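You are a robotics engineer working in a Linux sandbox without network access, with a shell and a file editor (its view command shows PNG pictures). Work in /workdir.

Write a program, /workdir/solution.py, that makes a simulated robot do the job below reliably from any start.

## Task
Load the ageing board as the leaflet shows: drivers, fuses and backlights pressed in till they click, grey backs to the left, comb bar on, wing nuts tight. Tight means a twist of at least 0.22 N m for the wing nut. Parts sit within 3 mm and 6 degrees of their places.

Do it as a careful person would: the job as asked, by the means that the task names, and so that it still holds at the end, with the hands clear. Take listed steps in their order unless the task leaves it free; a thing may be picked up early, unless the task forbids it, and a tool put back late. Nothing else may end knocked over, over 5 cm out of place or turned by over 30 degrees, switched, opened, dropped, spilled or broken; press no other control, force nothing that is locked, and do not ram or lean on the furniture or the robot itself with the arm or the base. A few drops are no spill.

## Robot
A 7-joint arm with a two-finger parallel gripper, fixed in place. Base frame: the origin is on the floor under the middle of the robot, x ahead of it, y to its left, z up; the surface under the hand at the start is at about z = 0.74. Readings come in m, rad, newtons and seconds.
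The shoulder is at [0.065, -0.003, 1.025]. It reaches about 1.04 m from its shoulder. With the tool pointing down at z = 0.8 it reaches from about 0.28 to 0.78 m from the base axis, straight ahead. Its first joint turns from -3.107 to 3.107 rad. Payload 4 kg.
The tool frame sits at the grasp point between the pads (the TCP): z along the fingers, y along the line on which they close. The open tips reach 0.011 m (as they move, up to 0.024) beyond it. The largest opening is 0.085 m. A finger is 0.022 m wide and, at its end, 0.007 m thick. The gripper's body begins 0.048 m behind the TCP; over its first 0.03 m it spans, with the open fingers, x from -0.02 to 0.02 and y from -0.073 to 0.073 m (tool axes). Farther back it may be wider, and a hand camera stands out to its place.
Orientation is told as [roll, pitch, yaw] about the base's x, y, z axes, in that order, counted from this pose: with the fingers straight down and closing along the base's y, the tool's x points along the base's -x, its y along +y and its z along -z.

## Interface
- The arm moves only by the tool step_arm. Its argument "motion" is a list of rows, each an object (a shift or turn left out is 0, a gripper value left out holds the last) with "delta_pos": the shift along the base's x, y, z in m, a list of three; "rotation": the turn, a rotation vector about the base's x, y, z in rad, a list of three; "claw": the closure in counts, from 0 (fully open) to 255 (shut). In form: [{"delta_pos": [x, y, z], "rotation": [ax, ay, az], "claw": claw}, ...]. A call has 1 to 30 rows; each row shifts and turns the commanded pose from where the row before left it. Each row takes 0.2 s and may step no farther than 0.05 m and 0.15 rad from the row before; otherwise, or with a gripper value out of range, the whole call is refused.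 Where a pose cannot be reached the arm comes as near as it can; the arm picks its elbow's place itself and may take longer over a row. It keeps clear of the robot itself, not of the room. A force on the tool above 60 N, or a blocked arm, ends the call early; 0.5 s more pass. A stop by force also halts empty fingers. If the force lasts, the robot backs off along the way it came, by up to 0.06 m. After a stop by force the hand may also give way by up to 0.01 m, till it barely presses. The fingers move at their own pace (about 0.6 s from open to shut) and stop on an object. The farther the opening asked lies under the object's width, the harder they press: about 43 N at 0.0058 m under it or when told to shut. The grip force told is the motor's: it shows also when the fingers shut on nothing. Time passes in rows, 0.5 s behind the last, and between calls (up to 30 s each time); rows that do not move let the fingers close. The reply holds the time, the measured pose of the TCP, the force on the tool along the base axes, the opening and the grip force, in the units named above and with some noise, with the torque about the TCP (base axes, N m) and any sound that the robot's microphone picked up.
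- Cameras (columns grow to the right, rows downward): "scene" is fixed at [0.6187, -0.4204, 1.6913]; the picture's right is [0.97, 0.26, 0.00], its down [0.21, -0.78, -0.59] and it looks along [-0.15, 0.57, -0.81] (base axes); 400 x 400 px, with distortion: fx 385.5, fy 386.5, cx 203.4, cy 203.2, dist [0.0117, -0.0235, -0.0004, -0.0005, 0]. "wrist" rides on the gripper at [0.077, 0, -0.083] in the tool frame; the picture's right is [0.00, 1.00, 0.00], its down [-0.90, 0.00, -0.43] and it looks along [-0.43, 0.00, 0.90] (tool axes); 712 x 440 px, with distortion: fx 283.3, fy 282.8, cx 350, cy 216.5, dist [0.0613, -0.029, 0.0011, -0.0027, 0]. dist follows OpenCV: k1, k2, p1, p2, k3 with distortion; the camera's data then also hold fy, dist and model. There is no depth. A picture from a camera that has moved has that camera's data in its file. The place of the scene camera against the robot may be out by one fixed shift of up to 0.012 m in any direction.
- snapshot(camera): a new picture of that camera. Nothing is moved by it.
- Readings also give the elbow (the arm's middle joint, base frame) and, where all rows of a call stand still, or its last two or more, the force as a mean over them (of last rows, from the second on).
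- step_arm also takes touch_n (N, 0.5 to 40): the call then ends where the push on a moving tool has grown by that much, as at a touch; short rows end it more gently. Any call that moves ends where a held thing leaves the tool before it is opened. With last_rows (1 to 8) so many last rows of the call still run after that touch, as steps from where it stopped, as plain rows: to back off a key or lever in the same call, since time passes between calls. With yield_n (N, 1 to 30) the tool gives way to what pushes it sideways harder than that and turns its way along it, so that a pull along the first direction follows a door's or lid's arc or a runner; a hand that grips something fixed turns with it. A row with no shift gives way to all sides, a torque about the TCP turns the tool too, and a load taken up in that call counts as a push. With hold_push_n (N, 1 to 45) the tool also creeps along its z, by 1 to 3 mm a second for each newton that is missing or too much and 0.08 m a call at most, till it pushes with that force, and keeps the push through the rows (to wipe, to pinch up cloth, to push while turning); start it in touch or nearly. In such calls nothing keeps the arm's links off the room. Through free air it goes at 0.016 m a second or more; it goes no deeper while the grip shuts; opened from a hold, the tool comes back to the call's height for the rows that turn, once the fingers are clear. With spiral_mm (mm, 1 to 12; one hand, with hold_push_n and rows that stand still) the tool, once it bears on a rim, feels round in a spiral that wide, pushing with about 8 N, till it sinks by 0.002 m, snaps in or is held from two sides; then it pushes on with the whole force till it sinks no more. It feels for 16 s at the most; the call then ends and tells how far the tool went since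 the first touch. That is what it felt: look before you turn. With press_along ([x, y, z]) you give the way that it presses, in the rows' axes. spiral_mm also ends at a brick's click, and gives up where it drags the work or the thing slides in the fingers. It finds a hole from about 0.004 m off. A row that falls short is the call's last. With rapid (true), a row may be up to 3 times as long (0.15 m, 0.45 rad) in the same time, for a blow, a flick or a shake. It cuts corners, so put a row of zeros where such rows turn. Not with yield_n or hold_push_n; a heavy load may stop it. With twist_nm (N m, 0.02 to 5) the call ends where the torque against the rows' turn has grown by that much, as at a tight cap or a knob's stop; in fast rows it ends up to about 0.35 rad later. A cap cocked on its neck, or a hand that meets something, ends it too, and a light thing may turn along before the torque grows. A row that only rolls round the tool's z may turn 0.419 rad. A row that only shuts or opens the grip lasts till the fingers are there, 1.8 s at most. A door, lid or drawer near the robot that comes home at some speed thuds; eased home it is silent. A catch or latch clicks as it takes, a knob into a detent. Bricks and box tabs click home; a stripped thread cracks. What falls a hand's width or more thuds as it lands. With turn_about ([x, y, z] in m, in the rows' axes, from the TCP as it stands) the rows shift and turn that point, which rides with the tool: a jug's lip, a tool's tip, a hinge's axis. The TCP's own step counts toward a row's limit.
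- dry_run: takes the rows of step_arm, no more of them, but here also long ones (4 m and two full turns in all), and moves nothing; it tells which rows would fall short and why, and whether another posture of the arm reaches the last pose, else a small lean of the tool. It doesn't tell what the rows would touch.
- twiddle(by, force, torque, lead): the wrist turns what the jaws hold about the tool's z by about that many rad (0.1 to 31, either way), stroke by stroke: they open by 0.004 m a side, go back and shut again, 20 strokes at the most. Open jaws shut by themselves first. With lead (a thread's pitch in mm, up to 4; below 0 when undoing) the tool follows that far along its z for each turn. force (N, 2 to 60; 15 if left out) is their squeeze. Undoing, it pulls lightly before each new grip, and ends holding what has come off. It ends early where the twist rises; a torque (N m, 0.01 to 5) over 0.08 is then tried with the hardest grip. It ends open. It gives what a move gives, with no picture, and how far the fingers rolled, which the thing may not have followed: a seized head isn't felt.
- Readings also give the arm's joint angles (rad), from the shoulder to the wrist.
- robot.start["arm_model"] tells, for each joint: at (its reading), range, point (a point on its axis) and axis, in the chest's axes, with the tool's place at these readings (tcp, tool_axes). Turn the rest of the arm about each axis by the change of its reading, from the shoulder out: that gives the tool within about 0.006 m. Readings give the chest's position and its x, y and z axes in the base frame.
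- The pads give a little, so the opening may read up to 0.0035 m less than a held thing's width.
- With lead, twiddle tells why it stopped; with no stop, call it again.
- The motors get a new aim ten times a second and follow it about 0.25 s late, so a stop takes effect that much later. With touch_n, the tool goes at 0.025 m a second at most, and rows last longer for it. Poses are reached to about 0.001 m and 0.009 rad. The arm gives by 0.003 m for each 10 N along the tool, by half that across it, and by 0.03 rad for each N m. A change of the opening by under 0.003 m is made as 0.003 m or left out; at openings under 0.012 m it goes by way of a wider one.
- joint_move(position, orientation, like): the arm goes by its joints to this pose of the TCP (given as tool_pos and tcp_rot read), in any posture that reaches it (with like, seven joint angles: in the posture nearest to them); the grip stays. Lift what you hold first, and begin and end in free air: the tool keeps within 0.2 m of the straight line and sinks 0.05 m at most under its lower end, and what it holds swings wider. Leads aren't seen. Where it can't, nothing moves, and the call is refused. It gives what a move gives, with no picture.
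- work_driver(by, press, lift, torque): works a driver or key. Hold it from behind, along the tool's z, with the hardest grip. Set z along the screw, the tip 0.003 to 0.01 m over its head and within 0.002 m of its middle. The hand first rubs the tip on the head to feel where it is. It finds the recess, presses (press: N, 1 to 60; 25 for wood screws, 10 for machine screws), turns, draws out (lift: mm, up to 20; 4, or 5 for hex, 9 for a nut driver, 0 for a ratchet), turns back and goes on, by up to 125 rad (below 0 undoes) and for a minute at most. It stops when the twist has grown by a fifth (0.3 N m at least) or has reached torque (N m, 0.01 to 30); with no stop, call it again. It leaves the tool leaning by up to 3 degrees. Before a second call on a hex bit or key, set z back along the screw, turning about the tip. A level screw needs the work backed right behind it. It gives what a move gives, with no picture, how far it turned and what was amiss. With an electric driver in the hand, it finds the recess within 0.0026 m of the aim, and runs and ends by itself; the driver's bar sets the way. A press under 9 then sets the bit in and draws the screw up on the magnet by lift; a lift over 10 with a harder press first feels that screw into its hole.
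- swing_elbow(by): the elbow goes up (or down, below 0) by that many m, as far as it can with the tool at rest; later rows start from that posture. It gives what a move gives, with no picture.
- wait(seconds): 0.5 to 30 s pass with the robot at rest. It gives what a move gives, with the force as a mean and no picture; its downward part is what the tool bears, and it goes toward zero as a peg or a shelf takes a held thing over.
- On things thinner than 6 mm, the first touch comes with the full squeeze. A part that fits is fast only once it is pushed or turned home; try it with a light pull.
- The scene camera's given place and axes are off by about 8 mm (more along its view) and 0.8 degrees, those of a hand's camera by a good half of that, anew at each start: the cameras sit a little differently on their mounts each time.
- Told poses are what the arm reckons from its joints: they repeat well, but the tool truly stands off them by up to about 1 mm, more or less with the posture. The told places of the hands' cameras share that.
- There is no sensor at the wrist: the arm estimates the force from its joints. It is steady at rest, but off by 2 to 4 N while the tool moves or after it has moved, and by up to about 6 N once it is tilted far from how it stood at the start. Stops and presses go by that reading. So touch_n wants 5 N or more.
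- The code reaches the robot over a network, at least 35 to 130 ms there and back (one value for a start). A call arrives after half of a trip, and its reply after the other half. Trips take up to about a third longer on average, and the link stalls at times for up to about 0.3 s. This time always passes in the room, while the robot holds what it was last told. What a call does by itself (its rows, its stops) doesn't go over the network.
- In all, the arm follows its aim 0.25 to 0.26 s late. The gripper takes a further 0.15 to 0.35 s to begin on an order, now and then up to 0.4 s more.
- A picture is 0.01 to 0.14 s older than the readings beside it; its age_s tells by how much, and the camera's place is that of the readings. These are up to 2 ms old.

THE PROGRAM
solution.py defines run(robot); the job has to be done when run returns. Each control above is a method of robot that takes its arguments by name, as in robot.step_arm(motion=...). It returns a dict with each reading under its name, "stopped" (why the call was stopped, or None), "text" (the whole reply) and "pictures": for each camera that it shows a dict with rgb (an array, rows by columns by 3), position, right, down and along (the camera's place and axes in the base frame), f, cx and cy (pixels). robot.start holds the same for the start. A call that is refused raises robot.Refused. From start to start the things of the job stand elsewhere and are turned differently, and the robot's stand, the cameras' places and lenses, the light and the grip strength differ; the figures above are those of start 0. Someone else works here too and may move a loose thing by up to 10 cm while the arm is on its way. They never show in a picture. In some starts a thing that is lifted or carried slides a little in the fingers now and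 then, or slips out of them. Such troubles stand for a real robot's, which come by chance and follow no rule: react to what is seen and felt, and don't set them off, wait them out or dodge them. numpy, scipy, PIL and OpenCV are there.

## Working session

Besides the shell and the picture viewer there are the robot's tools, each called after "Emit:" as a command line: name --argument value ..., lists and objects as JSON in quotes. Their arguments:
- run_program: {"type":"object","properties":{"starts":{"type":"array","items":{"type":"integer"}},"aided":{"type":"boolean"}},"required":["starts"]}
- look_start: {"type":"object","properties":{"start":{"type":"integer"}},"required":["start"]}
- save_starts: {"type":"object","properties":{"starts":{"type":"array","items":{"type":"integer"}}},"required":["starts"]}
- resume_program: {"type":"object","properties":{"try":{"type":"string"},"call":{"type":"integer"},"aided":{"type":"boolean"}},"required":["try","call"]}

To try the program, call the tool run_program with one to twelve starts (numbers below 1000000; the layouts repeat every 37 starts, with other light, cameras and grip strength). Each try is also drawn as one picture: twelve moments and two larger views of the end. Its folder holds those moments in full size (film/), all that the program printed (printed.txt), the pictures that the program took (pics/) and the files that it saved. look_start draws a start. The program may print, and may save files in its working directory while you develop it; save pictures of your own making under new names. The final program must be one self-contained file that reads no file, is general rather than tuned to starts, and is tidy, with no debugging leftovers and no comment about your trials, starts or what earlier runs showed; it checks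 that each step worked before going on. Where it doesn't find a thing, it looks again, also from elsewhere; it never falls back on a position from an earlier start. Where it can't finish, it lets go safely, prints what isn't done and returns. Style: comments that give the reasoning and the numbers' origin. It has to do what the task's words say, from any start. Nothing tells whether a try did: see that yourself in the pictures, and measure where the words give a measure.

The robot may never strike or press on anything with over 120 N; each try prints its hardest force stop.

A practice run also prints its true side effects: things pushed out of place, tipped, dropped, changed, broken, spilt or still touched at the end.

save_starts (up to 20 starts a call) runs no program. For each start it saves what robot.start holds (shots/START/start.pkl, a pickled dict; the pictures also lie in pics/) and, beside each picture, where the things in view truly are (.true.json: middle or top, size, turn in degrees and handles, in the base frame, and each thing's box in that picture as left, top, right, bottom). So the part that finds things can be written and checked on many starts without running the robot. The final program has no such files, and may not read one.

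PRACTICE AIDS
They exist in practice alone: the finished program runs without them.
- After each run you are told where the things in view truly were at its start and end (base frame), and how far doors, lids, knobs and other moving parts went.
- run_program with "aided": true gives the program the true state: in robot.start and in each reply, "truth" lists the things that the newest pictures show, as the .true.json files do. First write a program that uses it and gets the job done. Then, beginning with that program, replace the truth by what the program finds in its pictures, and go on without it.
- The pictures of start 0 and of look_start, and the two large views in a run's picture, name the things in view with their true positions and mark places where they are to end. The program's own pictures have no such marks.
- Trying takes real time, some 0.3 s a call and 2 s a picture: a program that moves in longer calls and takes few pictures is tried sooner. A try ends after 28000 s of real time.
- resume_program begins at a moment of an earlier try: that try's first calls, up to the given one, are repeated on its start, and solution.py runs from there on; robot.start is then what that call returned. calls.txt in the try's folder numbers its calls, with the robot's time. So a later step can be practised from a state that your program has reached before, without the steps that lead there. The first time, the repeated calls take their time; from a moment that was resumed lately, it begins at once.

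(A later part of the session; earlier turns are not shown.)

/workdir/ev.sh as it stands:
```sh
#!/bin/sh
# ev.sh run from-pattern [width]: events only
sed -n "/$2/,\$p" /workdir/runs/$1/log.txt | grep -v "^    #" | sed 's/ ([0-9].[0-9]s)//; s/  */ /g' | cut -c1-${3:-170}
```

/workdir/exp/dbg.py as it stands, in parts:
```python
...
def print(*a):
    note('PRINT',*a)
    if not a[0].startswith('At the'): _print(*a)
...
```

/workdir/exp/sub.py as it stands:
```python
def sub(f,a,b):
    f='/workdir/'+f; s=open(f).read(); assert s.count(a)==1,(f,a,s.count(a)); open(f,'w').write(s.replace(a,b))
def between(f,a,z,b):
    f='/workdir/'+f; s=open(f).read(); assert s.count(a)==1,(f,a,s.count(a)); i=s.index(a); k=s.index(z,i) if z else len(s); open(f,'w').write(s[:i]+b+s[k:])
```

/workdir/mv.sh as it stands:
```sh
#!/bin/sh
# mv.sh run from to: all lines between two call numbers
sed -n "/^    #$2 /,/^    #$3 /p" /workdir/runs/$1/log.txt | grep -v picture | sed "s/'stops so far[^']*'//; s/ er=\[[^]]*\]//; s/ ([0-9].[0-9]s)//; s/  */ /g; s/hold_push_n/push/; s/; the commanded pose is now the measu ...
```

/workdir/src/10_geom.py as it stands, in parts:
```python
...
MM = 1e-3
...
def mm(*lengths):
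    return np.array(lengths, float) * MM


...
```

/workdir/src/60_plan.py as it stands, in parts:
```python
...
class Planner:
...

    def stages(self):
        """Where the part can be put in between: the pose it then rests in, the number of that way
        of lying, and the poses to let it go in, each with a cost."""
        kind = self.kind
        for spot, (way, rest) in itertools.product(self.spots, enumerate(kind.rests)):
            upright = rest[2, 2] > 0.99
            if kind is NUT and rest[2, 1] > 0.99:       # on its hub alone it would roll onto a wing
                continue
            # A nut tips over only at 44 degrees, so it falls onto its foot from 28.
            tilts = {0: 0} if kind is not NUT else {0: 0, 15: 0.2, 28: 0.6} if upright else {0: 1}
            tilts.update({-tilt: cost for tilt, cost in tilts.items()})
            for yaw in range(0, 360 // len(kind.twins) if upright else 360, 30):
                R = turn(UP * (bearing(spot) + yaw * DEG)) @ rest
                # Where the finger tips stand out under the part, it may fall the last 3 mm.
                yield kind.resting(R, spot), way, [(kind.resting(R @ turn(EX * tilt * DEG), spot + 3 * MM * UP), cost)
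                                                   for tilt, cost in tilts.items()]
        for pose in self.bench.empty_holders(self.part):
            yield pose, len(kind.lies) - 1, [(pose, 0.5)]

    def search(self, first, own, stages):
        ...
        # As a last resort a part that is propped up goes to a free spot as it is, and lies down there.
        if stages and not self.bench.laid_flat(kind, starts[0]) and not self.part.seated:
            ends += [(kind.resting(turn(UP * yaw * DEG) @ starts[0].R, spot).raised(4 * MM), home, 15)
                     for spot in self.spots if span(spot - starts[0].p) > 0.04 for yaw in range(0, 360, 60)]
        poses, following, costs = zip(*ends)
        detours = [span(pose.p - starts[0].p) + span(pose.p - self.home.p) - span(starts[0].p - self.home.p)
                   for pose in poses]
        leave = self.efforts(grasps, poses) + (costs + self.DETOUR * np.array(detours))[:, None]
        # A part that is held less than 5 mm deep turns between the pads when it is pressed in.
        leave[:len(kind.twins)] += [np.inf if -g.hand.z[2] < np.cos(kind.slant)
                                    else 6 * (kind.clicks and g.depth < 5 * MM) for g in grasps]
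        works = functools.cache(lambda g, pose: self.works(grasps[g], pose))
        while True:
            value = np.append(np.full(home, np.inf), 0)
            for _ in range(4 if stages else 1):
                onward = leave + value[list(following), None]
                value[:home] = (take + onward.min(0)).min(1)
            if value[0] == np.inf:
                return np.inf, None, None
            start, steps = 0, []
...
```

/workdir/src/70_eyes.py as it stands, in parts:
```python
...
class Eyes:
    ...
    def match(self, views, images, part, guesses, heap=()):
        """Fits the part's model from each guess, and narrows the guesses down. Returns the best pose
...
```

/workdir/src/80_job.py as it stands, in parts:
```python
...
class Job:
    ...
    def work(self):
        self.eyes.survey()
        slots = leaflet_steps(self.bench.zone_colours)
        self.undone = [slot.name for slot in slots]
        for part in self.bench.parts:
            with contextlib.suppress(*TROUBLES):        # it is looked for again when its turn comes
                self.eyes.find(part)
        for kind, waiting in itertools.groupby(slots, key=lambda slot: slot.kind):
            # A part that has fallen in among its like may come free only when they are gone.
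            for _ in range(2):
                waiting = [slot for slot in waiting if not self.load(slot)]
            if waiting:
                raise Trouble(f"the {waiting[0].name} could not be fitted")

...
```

```bash
cd /workdir; python sm.py 054 | cut -c1-330
```

```text
## 054_start222 t 1869 unwinds 0 forcestops 0 
  green driver #175: (w24 d10.8 -5>-5s) x0.96 (w24 d5.4 55>-35H) slip#210 x0.94 (w24 d5.4 55>-35H) 
  left wing nut #621: (w37 d2.2 20>20s) SHOVE x0.83 (w37 d3.4 -0>63s) !is not in the fingers as i#654 x0.83 (w38 d5.0 -5>-4s) x0.85 (w38 d4.4 55>-38s) x0.80 (w38 d10.7 0>-0H) 
## 054_start223 t 1814 unwinds 0 forcestops 0 
  left wing nut #569: (w38 d5.4 -30>32s) x0.81 (w38 d10.7 0>-0H) slip#601 x0.82 (w16 d6.8 15>15s) x0.81 (w38 d4.1 -40>19s) x0.84 (w38 d4.5 -40>53s) x0.86 (w38 d10.7 0>-0H) 
## 054_start224 t 1659 unwinds 0 forcestops 0 
  comb bar #561: (w24 d4.8 -15>-15H) !is not where it was#563 x0.89 (w24 d4.8 -15>-15H) 
## 054_start225 t 1767 unwinds 0 forcestops 0 
  orange driver #244: (w24 d10.8 -5>-5s) !is not where it was#248 x0.92 (w24 d10.7 0>0s) x0.88 (w24 d9.2 60>-30H) 
## 054_start228 t 1975 unwinds 0 forcestops 0 
  white driver #93: (w22 d3.2 -40>50s) slip#101 x0.95 (w24 d9.2 5r-7>10s) x0.91 (w30 d4.7 50>-40s) x0.92 (w14 d11.0 50>-40H) 
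  fuse white zone #252: (w5 d9.2 -5>-5H) slip#260 x0.86 (w19 d4.1 -5>-12s) x0.71 (w19 d3.1 55>-35s) (w5 d10.0 -0>0H) 
  green card 2 #454: (w3 d10.9 -0>0H) slip#461 x0.91 (w3 d10.9 -5r-5>-5H) 
  right wing nut #754: NOPLAN SHOVE x x x0.71 (w38 d2.0 -25r6>56s) SHOVE x0.71 (w37 d3.2 -5>-6s) slip#813 x0.81 NOPLAN SHOVE x0.78 (w37 d3.5 0>63s) !is not in the fingers as i#852 x0.75 (w38 d10.7 -0>0H) 
## 054_start229 t 2333 unwinds 0 forcestops 0 
  green driver #139: (w24 d10.7 -5>-5s) !is not where it was#141 x0.91 (w24 d10.4 -10>-10s) x0.94 (w24 d8.9 55>-35H) 
  orange card 2 #462: (w3 d10.9 -0>-0H) slip#470 x0.96 NOPLAN NOPLAN NOPLAN NOPLAN SHOVE x0.86 NOPLAN NOPLAN NOPLAN NOPLAN SHOVE x0.84 (w38 d4.5 -20>-1s) x0.98 (w38 d1.5 -35>55s) (w3 d10.9 -5>-5H) miss 
  left spacer tube #613: (w18 d10.7 15>15H) slip#621 x0.77 NOPLAN NOPLAN SHOVE x0.66 NOPLAN NOPLAN SHOVE x0.68 NOPLAN NOPLAN SHOVE x0.82 (w18 d9.1 -5>-5s) slip#707 x0.90 (w18 d8.2 15>15s) x0.79 (w18 d8.1 20>20s) x0.88 ...(w18 d6.9 -40>50H)
  left wing nut #840: NOPLAN SHOVE x0.84 (w37 d2.9 0>0s) SHOVE x0.80 (w37 d3.3 -0>62s) x0.80 (w38 d10.7 -0>-0H) 
## 054_start230 t 1579 unwinds 0 forcestops 0 
## 054_start231 t 1807 unwinds 0 forcestops 0 
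  green driver #164: (w30 d4.6 30>30s) x0.86 (w24 d9.2 60>-30H) slip#195 x0.87 (w24 d7.4 60>-30H) 
  comb bar #560: (w24 d6.2 -5>-5H) !something keeps the finger#566 x0.92 (w24 d4.8 -15>-15H) 
  left wing nut #602: (w38 d3.6 -10>52s) SHOVE x0.79 (w37 d3.8 -0>62s) !is not in the fingers as i#630 x0.79 (w38 d4.7 -15>-15s) x0.84 (w38 d10.7 -0>-0H) 
## 054_start232 t 2340 unwinds 0 forcestops 0 
  fuse orange zone #329: (w5 d10.0 -0>0H) slip#335 x x x0.74 (w5 d8.8 50>-40s) x0.71 (w5 d5.1 -40>50H) miss miss miss !does not go in#442 x0.71 (w5 d5.1 -40>50H) miss miss miss !does not go in#509 x0.74 (w5 d5.1 -40>50H) 
  white card 3 #592: (w3 d10.9 0>-0H) slip#599 x0.98 (w3 d10.8 -10r-6>3H) 
  left wing nut #811: (w38 d1.8 10>-21s) SHOVE x x x0.33 x0.85 NOPLAN SHOVE x0.82 (w37 d3.8 -0>-0s) x0.90 (w37 d3.9 -0>62s) x0.79 (w38 d10.7 -0>-0H) 
## 054_start234 t 1688 unwinds 0 forcestops 0 
## 054_start235 t 1796 unwinds 0 forcestops 0 
  white driver #99: NOPLAN (w30 d5.6 10>10s) (w18 d11.0 10>10H) x0.64 (w30 d5.6 10>10s) x0.99 (w30 d4.5 50>-40s) x0.95 (w14 d10.9 -35>55H) 
  right wing nut #728: (w38 d3.6 10>-21s) SHOVE x0.75 (w37 d3.5 -0>64s) !is not in the fingers as i#758 x0.79 (w38 d10.7 0>-0H) 
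## 054_start237 t 2207 unwinds 0 forcestops 0 
  fuse green zone #258: (w5 d9.2 -5>-5H) slip#264 x0.78 NOPLAN NOPLAN NOPLAN NOPLAN SHOVE x0.85 NOPLAN NOPLAN NOPLAN NOPLAN SHOVE x0.76 (w19 d3.8 10>10s) x0.82 (w19 d3.0 50>-40s) (w5 d9.2 -5>-5H) 
  green card 3 #485: (w3 d10.9 0>-0H) slip#491 x0.94 (w38 d10.9 0>-5H) miss 
  left wing nut #664: (w38 d3.6 -10>52s) SHOVE x0.81 (w37 d4.2 -10>51s) slip#685 x0.82 (w38 d3.8 -30>63s) x0.79 (w38 d10.7 0>-0H) 
  right wing nut #852: NOPLAN SHOVE x0.83 (w37 d1.6 50>-25s) SHOVE x0.75 NOPLAN SHOVE x0.79 NOPLAN SHOVE x0.81 (w38 d4.2 -0>-1s) x0.82 (w38 d4.4 55>-39s) x0.82 (w38 d10.7 0>-0H) 
```

View /workdir/runs/054_start237/film.png

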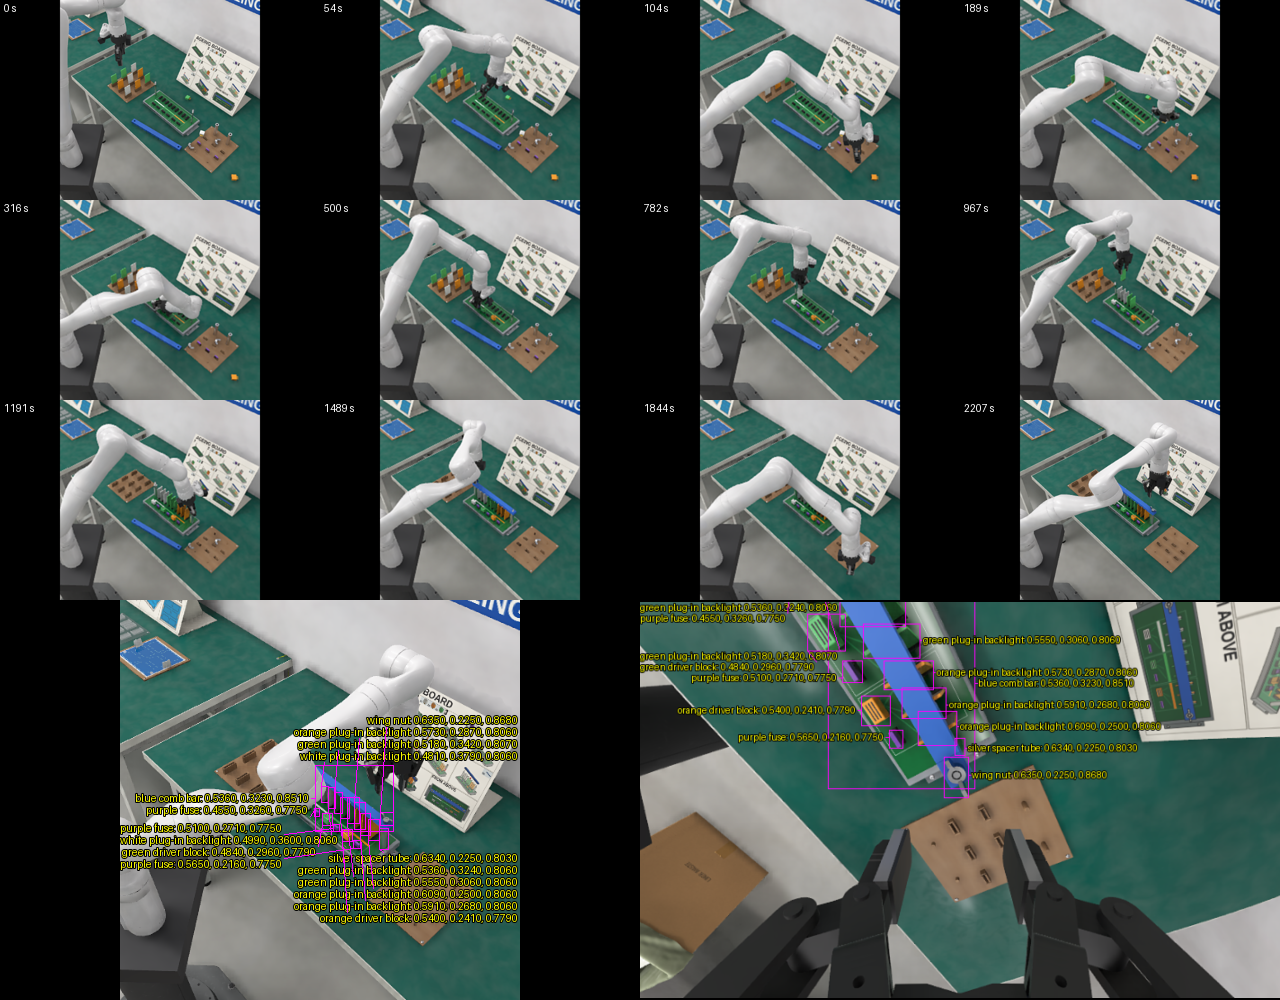

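```bash
cd /workdir && ./ev.sh 054_start232 "fuse of the orange" 150 | sed -n '1,/white backlight 1/p' | grep -v "match\|board_near\|line_up\|push 2 " | head -90
```

```text
== fuse of the orange zone
 plan fuse w=5/15 d=10.0 yaw -44 lean -0 roll -0 -> HOME yaw -64 lean 0 at [529. 180. 764.] tilt 0
 refit #331 fuse share 0.91 moved [-1.1 -1.8 -0. ] rot [ 1.3 -1.3 0.2] 
 !! Job.pick: Trouble('a move was stopped: stopped in row 6: the held thing left the tool; the commanded pose is now the measured one')
PRINT At the fuse of the orange zone: a move was stopped: stopped in row 6: the held thing left the tool; the commanded pose is now the measured one.
 recovered likely [709.2 -12.4 743.9] [-44.9 -0. 1.7]
 examine for purple fuse at [709. -13. 754.]
 examine for purple fuse at [709. -13. 754.]
 examine for purple fuse at [784. -85. 746.]
 ENTER purple fuse [784.2 -84.5 759.5] [-47.2 0. 180. ]
 plan fuse w=5/15 d=8.8 yaw -42 lean 50 roll 0 -> stage yaw -59 lean -40 at [604. -89. 752.] tilt 90
 refit #380 fuse share 0.88 moved [-0. -0.7 -0. ] rot [ 0. -0. -0.] 
 in_hand #390 foot d(tool)=[0.3 0.5 0.3] rot [ 0. 0.1 -0. ] share 0.84/0.89 
 sink True d=[-0.7 0.7 -2.3]
 examine for purple fuse at [600. -80. 752.]
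 ENTER purple fuse [604.4 -90.3 749. ] [128.2 90. 17. ]
 plan fuse w=5/15 d=5.1 yaw 117 lean -40 roll 0 -> HOME yaw 118 lean 50 at [529. 180. 764.] tilt 0
 refit #404 fuse share 0.83 moved [ 0.6 -0.8 0.1] rot [ 0. 0. -0.] 
 in_hand #414 foot d(tool)=[-0.2 0.1 -0.1] rot [-0. 0. -0.] share 1.00/1.00 
 push 20 F=[ 2.15 1.53 12.5 ] 
 push 28 F=[ 6.64 -0.99 17.61] 
 push 35 F=[ 8.28 -0.13 25.14] 
 seat fuse of the orange zone False d=[ 0.7 -2.3 -4.1]
 in_hand #426 foot d(tool)=[ 0.2 -0.1 0.1] rot [ 0. 0.1 -0. ] share 0.85/1.00 
 push 20 F=[ 2.94 -0.57 12.03] 
 push 28 F=[ 5.41 -0.88 21.27] 
 seat fuse of the orange zone False d=[ 1.2 -2. -4.4]
 in_hand #437 foot d(tool)=[ 1.1 -0.1 1.7] rot [-0. -0.1 -0. ] share 0.82/1.00 
 push 20 F=[1.08 0.51 6.25] 
 seat fuse of the orange zone False d=[-0.6 -0.4 -4.4]
 !! Job.insert: Trouble('the fuse of the orange zone does not go in')
PRINT At the fuse of the orange zone: the fuse of the orange zone does not go in.
 in_hand #449 foot d(tool)=[-0.2 0.2 -0.2] rot [-0. -0. 0.] share 0.84/0.84 
 sink True d=[-0.3 0.6 -0.8]
 recovered likely [604.9 -91.1 749.1] [140.7 90. 29.6]
 examine for purple fuse at [601. -82. 749.]
 ENTER purple fuse [600.2 -82. 749. ] [158.5 90. 49.6]
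 plan fuse w=5/15 d=5.1 yaw 114 lean -40 roll -0 -> HOME yaw 118 lean 50 at [529. 180. 764.] tilt 0
 refit #463 fuse share 0.89 moved [ 0.8 -0.7 0.1] rot [ 0. 0. -0.] 
 in_hand #474 foot d(tool)=[0.2 0.1 0.1] rot [-0. 0.2 -0. ] share 0.97/0.97 
 push 20 F=[ 1.27 1.56 13.07] 
 push 28 F=[ 6.6 -0.64 16.02] 
 push 35 F=[ 8.64 2.47 25.17] 
 seat fuse of the orange zone False d=[-0.5 -0.8 -4.4]
 in_hand #486 foot d(tool)=[ 0.6 -0.1 0.4] rot [ 0. 0.2 -0. ] share 0.93/1.00 
 push 20 F=[ 0.55 0.96 13. ] 
 push 28 F=[ 2.11 2.38 19.04] 
 push 35 F=[ 2.72 0.98 31.57] 
 seat fuse of the orange zone False d=[ 1.1 0.2 -4.5]
 in_hand #502 foot d(tool)=[-0.8 0.1 2.6] rot [-0. -0.1 -0. ] share 0.81/1.00 
 push 20 F=[ 1.23 0.13 11.22] 
 push 28 F=[ 3.03 2.51 14.84] 
 seat fuse of the orange zone False d=[-1.4 0.6 -6.5]
 !! Job.insert: Trouble('the fuse of the orange zone does not go in')
PRINT At the fuse of the orange zone: the fuse of the orange zone does not go in.
 in_hand #516 foot d(tool)=[0.2 0. 0.1] rot [-0. 0.1 -0. ] share 0.82/0.82 
 sink True d=[-0.2 0.1 -3.2]
 recovered likely [601. -82.8 749.1] [145.8 90. 37. ]
 examine for purple fuse at [598. -73. 749.]
 ENTER purple fuse [598.4 -77.2 749. ] [ 61.1 90. -47.8]
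 plan fuse w=5/15 d=5.1 yaw 114 lean -40 roll 0 -> HOME yaw 118 lean 50 at [529. 180. 764.] tilt 0
 refit #530 fuse share 0.83 moved [ 0.5 -0.4 0.1] rot [ 0. 0. -0.1] 
 in_hand #541 foot d(tool)=[0. 0.2 0. ] rot [-0. 0. 0.] share 0.97/1.00 
 push 20 F=[ 1.91 2.43 13.64] 
 push 28 F=[ 4.68 1.82 18.03] CLICK
 seat fuse of the orange zone True d=[-0.2 -0.8 -0.8]
 refit #550 fuse share 0.96 moved [ 0.2 -0.4 -0. ] rot [0. 0. 0.1] 
 loaded (61.2s)
== white backlight 1
```

```bash
cd /workdir && cat > exp/t77.py <<'E'
import re,glob,collections
S=collections.defaultdict(list)
for d in sorted(glob.glob('/workdir/runs/03[4689]*')+glob.glob('/workdir/runs/04[04]*')+glob.glob('/workdir/runs/05[4-9]*')):
    cur=None
    for l in open(d+'/log.txt'):
        m=re.match(r'  plan (driver|fuse|backlight) w=(\d+)/\d+ d=(\S+) .*HOME yaw \S+ lean (\S+)',l)
        if m: cur=(m[1],int(m[2]),int(float(m[3])),int(abs(float(m[4]))>25))
        elif l.startswith('  seat') and cur: S[cur].append(' True ' in l); cur=None
for k in sorted(S): print(k,sum(S[k]),len(S[k]))
E
python exp/t77.py; ./mv.sh 054_start232 414 424 | cut -c1-170
```

```text
('backlight', 3, 6, 1) 0 1
('backlight', 3, 8, 0) 1 1
('backlight', 3, 10, 0) 682 686
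('backlight', 3, 10, 1) 1 1
('backlight', 38, 1, 1) 1 2
('backlight', 38, 10, 0) 5 6
('driver', 14, 8, 1) 1 1
('driver', 14, 10, 1) 23 23
('driver', 14, 11, 1) 64 64
('driver', 24, 5, 0) 9 9
('driver', 24, 5, 1) 12 12
('driver', 24, 6, 0) 1 1
('driver', 24, 6, 1) 6 6
('driver', 24, 7, 0) 6 6
('driver', 24, 7, 1) 7 7
('driver', 24, 8, 1) 23 23
('driver', 24, 9, 0) 19 19
('driver', 24, 9, 1) 60 60
('fuse', 5, 5, 0) 12 12
('fuse', 5, 5, 1) 2 4
('fuse', 5, 6, 0) 4 4
('fuse', 5, 7, 0) 1 1
('fuse', 5, 8, 0) 11 11
('fuse', 5, 9, 0) 134 135
('fuse', 5, 10, 0) 65 67
 #in
 in_hand #414 foot d(tool)=[-0.2 0.1 -0.1] rot [-0. 0. -0.] share 1.00/1.00 
 board_near #414 d=[0.3 0.5 0.3]
 #415 4 t=833 p=[547.6 163.2 810.7] e=[0.2 0.4 0.6] F=[-0.27 -0.19 0.8 ] w=5.5 
 line_up tool home [547.4 162.8 795.1]
 #416 4{'touch_n': 8} t=835 p=[547.7 163.3 799.3] e=[0.3 0.4 4.2] F=[-0.4 1.5 1.4] w=5.1 ['touch']
 #417 6 t=837 p=[546.8 162.5 797.9] e=[2.1 0.4 7.2] F=[ 2.15 1.53 12.5 ] w=5.1 
 push 20 F=[ 2.15 1.53 12.5 ] 
 #418 5 t=838 p=[548. 159.8 794. ] e=[ 5.5 -1.6 10.4] F=[ 6.64 -0.99 17.61] w=5.5 
 push 28 F=[ 6.64 -0.99 17.61] 
 #419 6 t=840 p=[548.1 160.5 791. ] e=[ 8.1 -0.2 15.4] F=[ 8.28 -0.13 25.14] w=5.1 
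 push 35 F=[ 8.28 -0.13 25.14] 
 seat fuse of the orange zone False d=[ 0.7 -2.3 -4.1]
 #420 6 t=842 p=[548.1 160.7 791.1] e=[ 4.8 -1. 4.8] F=[ 6.72 -0.3 10.28] w=5.1 
 push 2 F=[ 6.72 -0.3 10.28] 
 #421 5 t=844 p=[548.2 160.9 791.3] e=[ 3.7 -1.1 1.2] F=[4.74 0.36 3.88] w=5.1 
 push 2 F=[4.74 0.36 3.88] 
 #422 6 t=846 p=[544.7 162. 817.4] e=[ 0.2 -0. -0.7] F=[-0.23 0.57 -0.51] w=5.1 
 #423 5 t=847 p=[544.8 162. 867.6] e=[ 0.2 -0. -0.3] F=[-0.7 1.26 1.01] w=5.1 
 #424 4 t=849 p=[546.9 162. 867.4] e=[-0.2 -0.4 -0.4] F=[-1.9 1.52 1.26] w=5.1 
```

```bash
cd /workdir && cat > /tmp/e.py <<'E'
exec(open('/workdir/exp/sub.py').read())
f='src/60_plan.py'
between(f,"        # A part that is held less than 5 mm deep","        works = functools.cache","        leave[:len(kind.twins)] += [self.fitting_cost(grasp) for grasp in grasps]\n")
sub(f,"    def stages(self):\n",'''    def fitting_cost(self, grasp):
        """A part that is held less than 5 mm deep turns between the pads when it is pressed in. A thin
        one that is held aslant has only the pads' corners on it, and needs 8 mm."""
        upright = -grasp.hand.z[2]
        if upright < np.cos(self.kind.slant):
            return np.inf
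        return 6 * (self.kind.clicks and grasp.depth < (8 if grasp.width < 10 * MM and upright < 0.9 else 5) * MM)

    def stages(self):
''')
E
python /tmp/e.py; cat exp/mc3.py | head -30; awk 'length>120{print FILENAME":"FNR}' src/*.py; cat src/*.py > /tmp/s.py; python -m pyflakes /tmp/s.py; nproc
```

```text
# mc3.py from to: chains of plans from random rests near free spots
quiet=1
exec(open('/workdir/exp/t36.py').read())
RUNS=['039_start%d'%s for s in (163,186,187,191,192,193)]
for seed in range(int(sys.argv[1]),int(sys.argv[2]),int(sys.argv[3])):
    rng=np.random.default_rng(seed)
    k=[18,19,18,19,1,4,10,15,19,18,2][seed%11]
    j,p,slot=setup(RUNS[seed%len(RUNS)],k); b=j.bench
    if p.pose is None: p.pose=Pose([.5,0,.74])
    spots=b.free_spots(p,b.board.p); spot=spots[rng.integers(len(spots))]
    i=rng.integers(len(p.kind.rests)); p.pose=p.kind.resting(turn(UP*rng.uniform(0,6.28))@p.kind.rests[i],spot); p.measured=True
    c=chain(j,p,slot)
    print(seed,'OK ' if 'HOME' in c[-1] else 'BAD',p.kind.name,i,len(c),'' if 'HOME' in c[-1] and len(c)<4 else ' | '.join(c),flush=True)
2
python3.13: No module named pyflakes
```

```bash
cd /workdir && sed 's/k=\[18,19,18,19,1,4,10,15,19,18,2\]\[seed%11\]/k=[3,4,5,6,10,14,5][seed%7]/' exp/mc3.py > exp/mc5.py; (timeout 500 python exp/mc5.py 0 70 2 > /tmp/a0.txt 2>&1 &) ; timeout 500 python exp/mc5.py 1 70 2 > /tmp/a1.txt 2>&1; sleep 20; cat /tmp/a0.txt /tmp/a1.txt | awk '{print $2,$3,$4,$5}' | sort | uniq -c; cat /tmp/a0.txt /tmp/a1.txt | awk 'NF>5' | cut -c1-400
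cat > exp/lint.py <<'E'
import ast,re,sys,builtins,collections
s=open(sys.argv[1]).read(); T=ast.parse(s)
names=collections.Counter(re.findall(r'[A-Za-z_]\w*',re.sub(r'#.*|""".*?"""','',re.sub(r'""".*?"""','',s,flags=re.S))))
defs=set()
for n in ast.walk(T):
    if isinstance(n,(ast.FunctionDef,ast.ClassDef)): defs.add(n.name)
    elif isinstance(n,ast.Name) and isinstance(n.ctx,ast.Store): defs.add(n.id)
    elif isinstance(n,ast.Attribute) and isinstance(n.ctx,ast.Store): defs.add(n.attr)
    elif isinstance(n,ast.arg): defs.add(n.arg)
    elif isinstance(n,ast.alias): defs.add((n.asname or n.name).split('.')[0])
print('used once:',[d for d in defs if names[d]<2])
print('undefined:',{n.id for n in ast.walk(T) if isinstance(n,ast.Name) and n.id not in defs and not hasattr(builtins,n.id)})
for f in ast.walk(T):
    if isinstance(f,ast.FunctionDef):
        st={n.id for n in ast.walk(f) if isinstance(n,ast.Name) and isinstance(n.ctx,ast.Store)}|{a.arg for a in f.args.args}
        ld={n.id for n in ast.walk(f) if isinstance(n,ast.Name) and isinstance(n.ctx,ast.Load)}
        if st-ld-{'_','self'}: print('unused in',f.name,st-ld-{'_','self'})
E
python exp/lint.py /tmp/s.py
```

```text
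      1 BAD backlight 0 1
      5 OK backlight 0 3
      1 OK backlight 1 1
      4 OK backlight 1 2
      6 OK backlight 1 3
      2 OK backlight 2 2
      4 OK backlight 2 3
      2 OK backlight 3 2
      5 OK backlight 3 3
     10 OK fuse 0 3
     10 OK fuse 1 2
      3 OK fuse 1 3
      2 OK fuse 2 2
     11 OK fuse 2 3
      4 OK fuse 2 4
32 BAD backlight 0 1 None (1s)
9 OK  fuse 2 4 w=5/15 d=10.9 yaw -23 lean -0 roll 0 -> stage yaw 60 lean -0 tilt 180 (10s) | w=5/15 d=8.9 yaw 61 lean 60 roll 0 -> stage yaw -89 lean -30 tilt 90 (6s) | w=5/15 d=7.9 yaw -92 lean 60 roll -0 -> stage yaw -50 lean -30 tilt 0 (6s) | w=5/15 d=9.2 yaw -52 lean -5 roll -0 -> HOME yaw -66 lean -5 tilt 0 (0s)
23 OK  fuse 2 4 w=5/15 d=11.0 yaw 33 lean -5 roll 0 -> stage yaw -60 lean -5 tilt 180 (15s) | w=5/15 d=8.7 yaw 119 lean -40 roll -0 -> stage yaw -92 lean 50 tilt 90 (13s) | w=5/15 d=6.9 yaw 92 lean 50 roll 0 -> stage yaw 125 lean -40 tilt 0 (4s) | w=5/15 d=9.2 yaw -53 lean -5 roll -0 -> HOME yaw -70 lean -5 tilt 0 (0s)
27 OK  fuse 2 4 w=5/15 d=11.0 yaw -7 lean -5 roll -0 -> stage yaw -90 lean -5 tilt 180 (13s) | w=5/15 d=8.9 yaw -91 lean 60 roll -0 -> stage yaw -89 lean -30 tilt 90 (6s) | w=5/15 d=7.9 yaw -92 lean 60 roll -0 -> stage yaw -50 lean -30 tilt 0 (5s) | w=5/15 d=9.2 yaw -52 lean -5 roll -0 -> HOME yaw -66 lean -5 tilt 0 (0s)
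51 OK  fuse 2 4 w=5/15 d=10.9 yaw -15 lean 0 roll 0 -> stage yaw 60 lean -0 tilt 180 (10s) | w=5/15 d=8.9 yaw 61 lean 60 roll 0 -> stage yaw -89 lean -30 tilt 90 (6s) | w=5/15 d=7.9 yaw -92 lean 60 roll -0 -> stage yaw -50 lean -30 tilt 0 (5s) | w=5/15 d=9.2 yaw -52 lean -5 roll -0 -> HOME yaw -66 lean -5 tilt 0 (0s)
used once: ['__call__', '__add__', '__matmul__', '__getitem__']
undefined: {'trouble', 'refusal'}
unused in work {'kind'}
```

```bash
cd /workdir && sed -n 1,60p src/10_geom.py; grep -n -i "#.*\(start [0-9]\|trial\|run [0-9]\|tries\|earlier\|debug\|seen in\|observed\|TODO\)" src/*.py; grep -n "open(\|pickle\|truth" src/*.py
```

```text
"""Loads the ageing board in the leaflet's order: three drivers, three fuses and nine backlights are
pressed in till they click, two spacer tubes and the comb bar go over the studs, and two wing nuts
are screwed down tight.

Everything is found with the hand camera, by fitting models of known size to the edges in its
pictures (View, Model, Bench, Eyes). Each part is looked at again just before it is taken, once more
in the hand, and after it is let go. Planner chooses the grasps, Mover the ways, and Job checks each
step by touch, sound and sight; after a trouble it frees the hand, finds the part again and starts
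afresh. Lengths are in m and angles in rad, unless they are marked as mm or degrees.
"""

import bisect
import contextlib
import functools
import itertools
from collections import namedtuple

import cv2
import numpy as np
from scipy.ndimage import maximum_filter1d
from scipy.spatial import ConvexHull
from scipy.spatial.transform import Rotation

MM = 1e-3
DEG = np.pi / 180
EX, EY, UP = np.eye(3)


class Trouble(Exception):
    """A step did not come out as it should."""


TROUBLES = (Trouble, IndexError, ValueError, cv2.error)     # an odd picture can also upset the arithmetic


# ---------------------------------------------------------------- geometry

def turn(vector):
    """The rotation matrix of a rotation vector."""
    return cv2.Rodrigues(np.asarray(vector, float))[0]


def turn_between(a, b):
    """The rotation vector (base axes) that takes orientation a to orientation b."""
    return Rotation.from_matrix(b @ a.T).as_rotvec()


def turn_onto(a, b):
    """The smallest rotation vector that takes direction a to direction b."""
    across = np.cross(a, b)
    return unit(across) * np.arctan2(np.linalg.norm(across), a @ b)


def unit(v):
    return np.asarray(v, float) / (np.linalg.norm(v) + 1e-12)


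def level(v):
    """The horizontal unit vector under v."""
    return unit([v[0], v[1], 0.0])
```

```bash
cd /workdir && sed -i 's/for kind, waiting in itertools.groupby/for _, waiting in itertools.groupby/' src/80_job.py && cat src/*.py > solution.py && python -m py_compile solution.py && cp solution.py old/final_a.py && wc solution.py && ls -l --time-style=full-iso runs/054_start222/film.png runs/054_start237/film.png | awk '{print $6,$7}'; tail -3 runs/054_start237/calls.txt | cut -c1-300; df -h /workdir | tail -1
```

```text
  2437  17331 133123 solution.py
1970-01-01 00:00:00.000000000
1970-01-01 00:00:00.000000000
1057 2203.9 s step_arm
1058 2205.7 s step_arm
1059 2207.3 s step_arm
/dev/vda        252G  7.2G   74G   9% /
```

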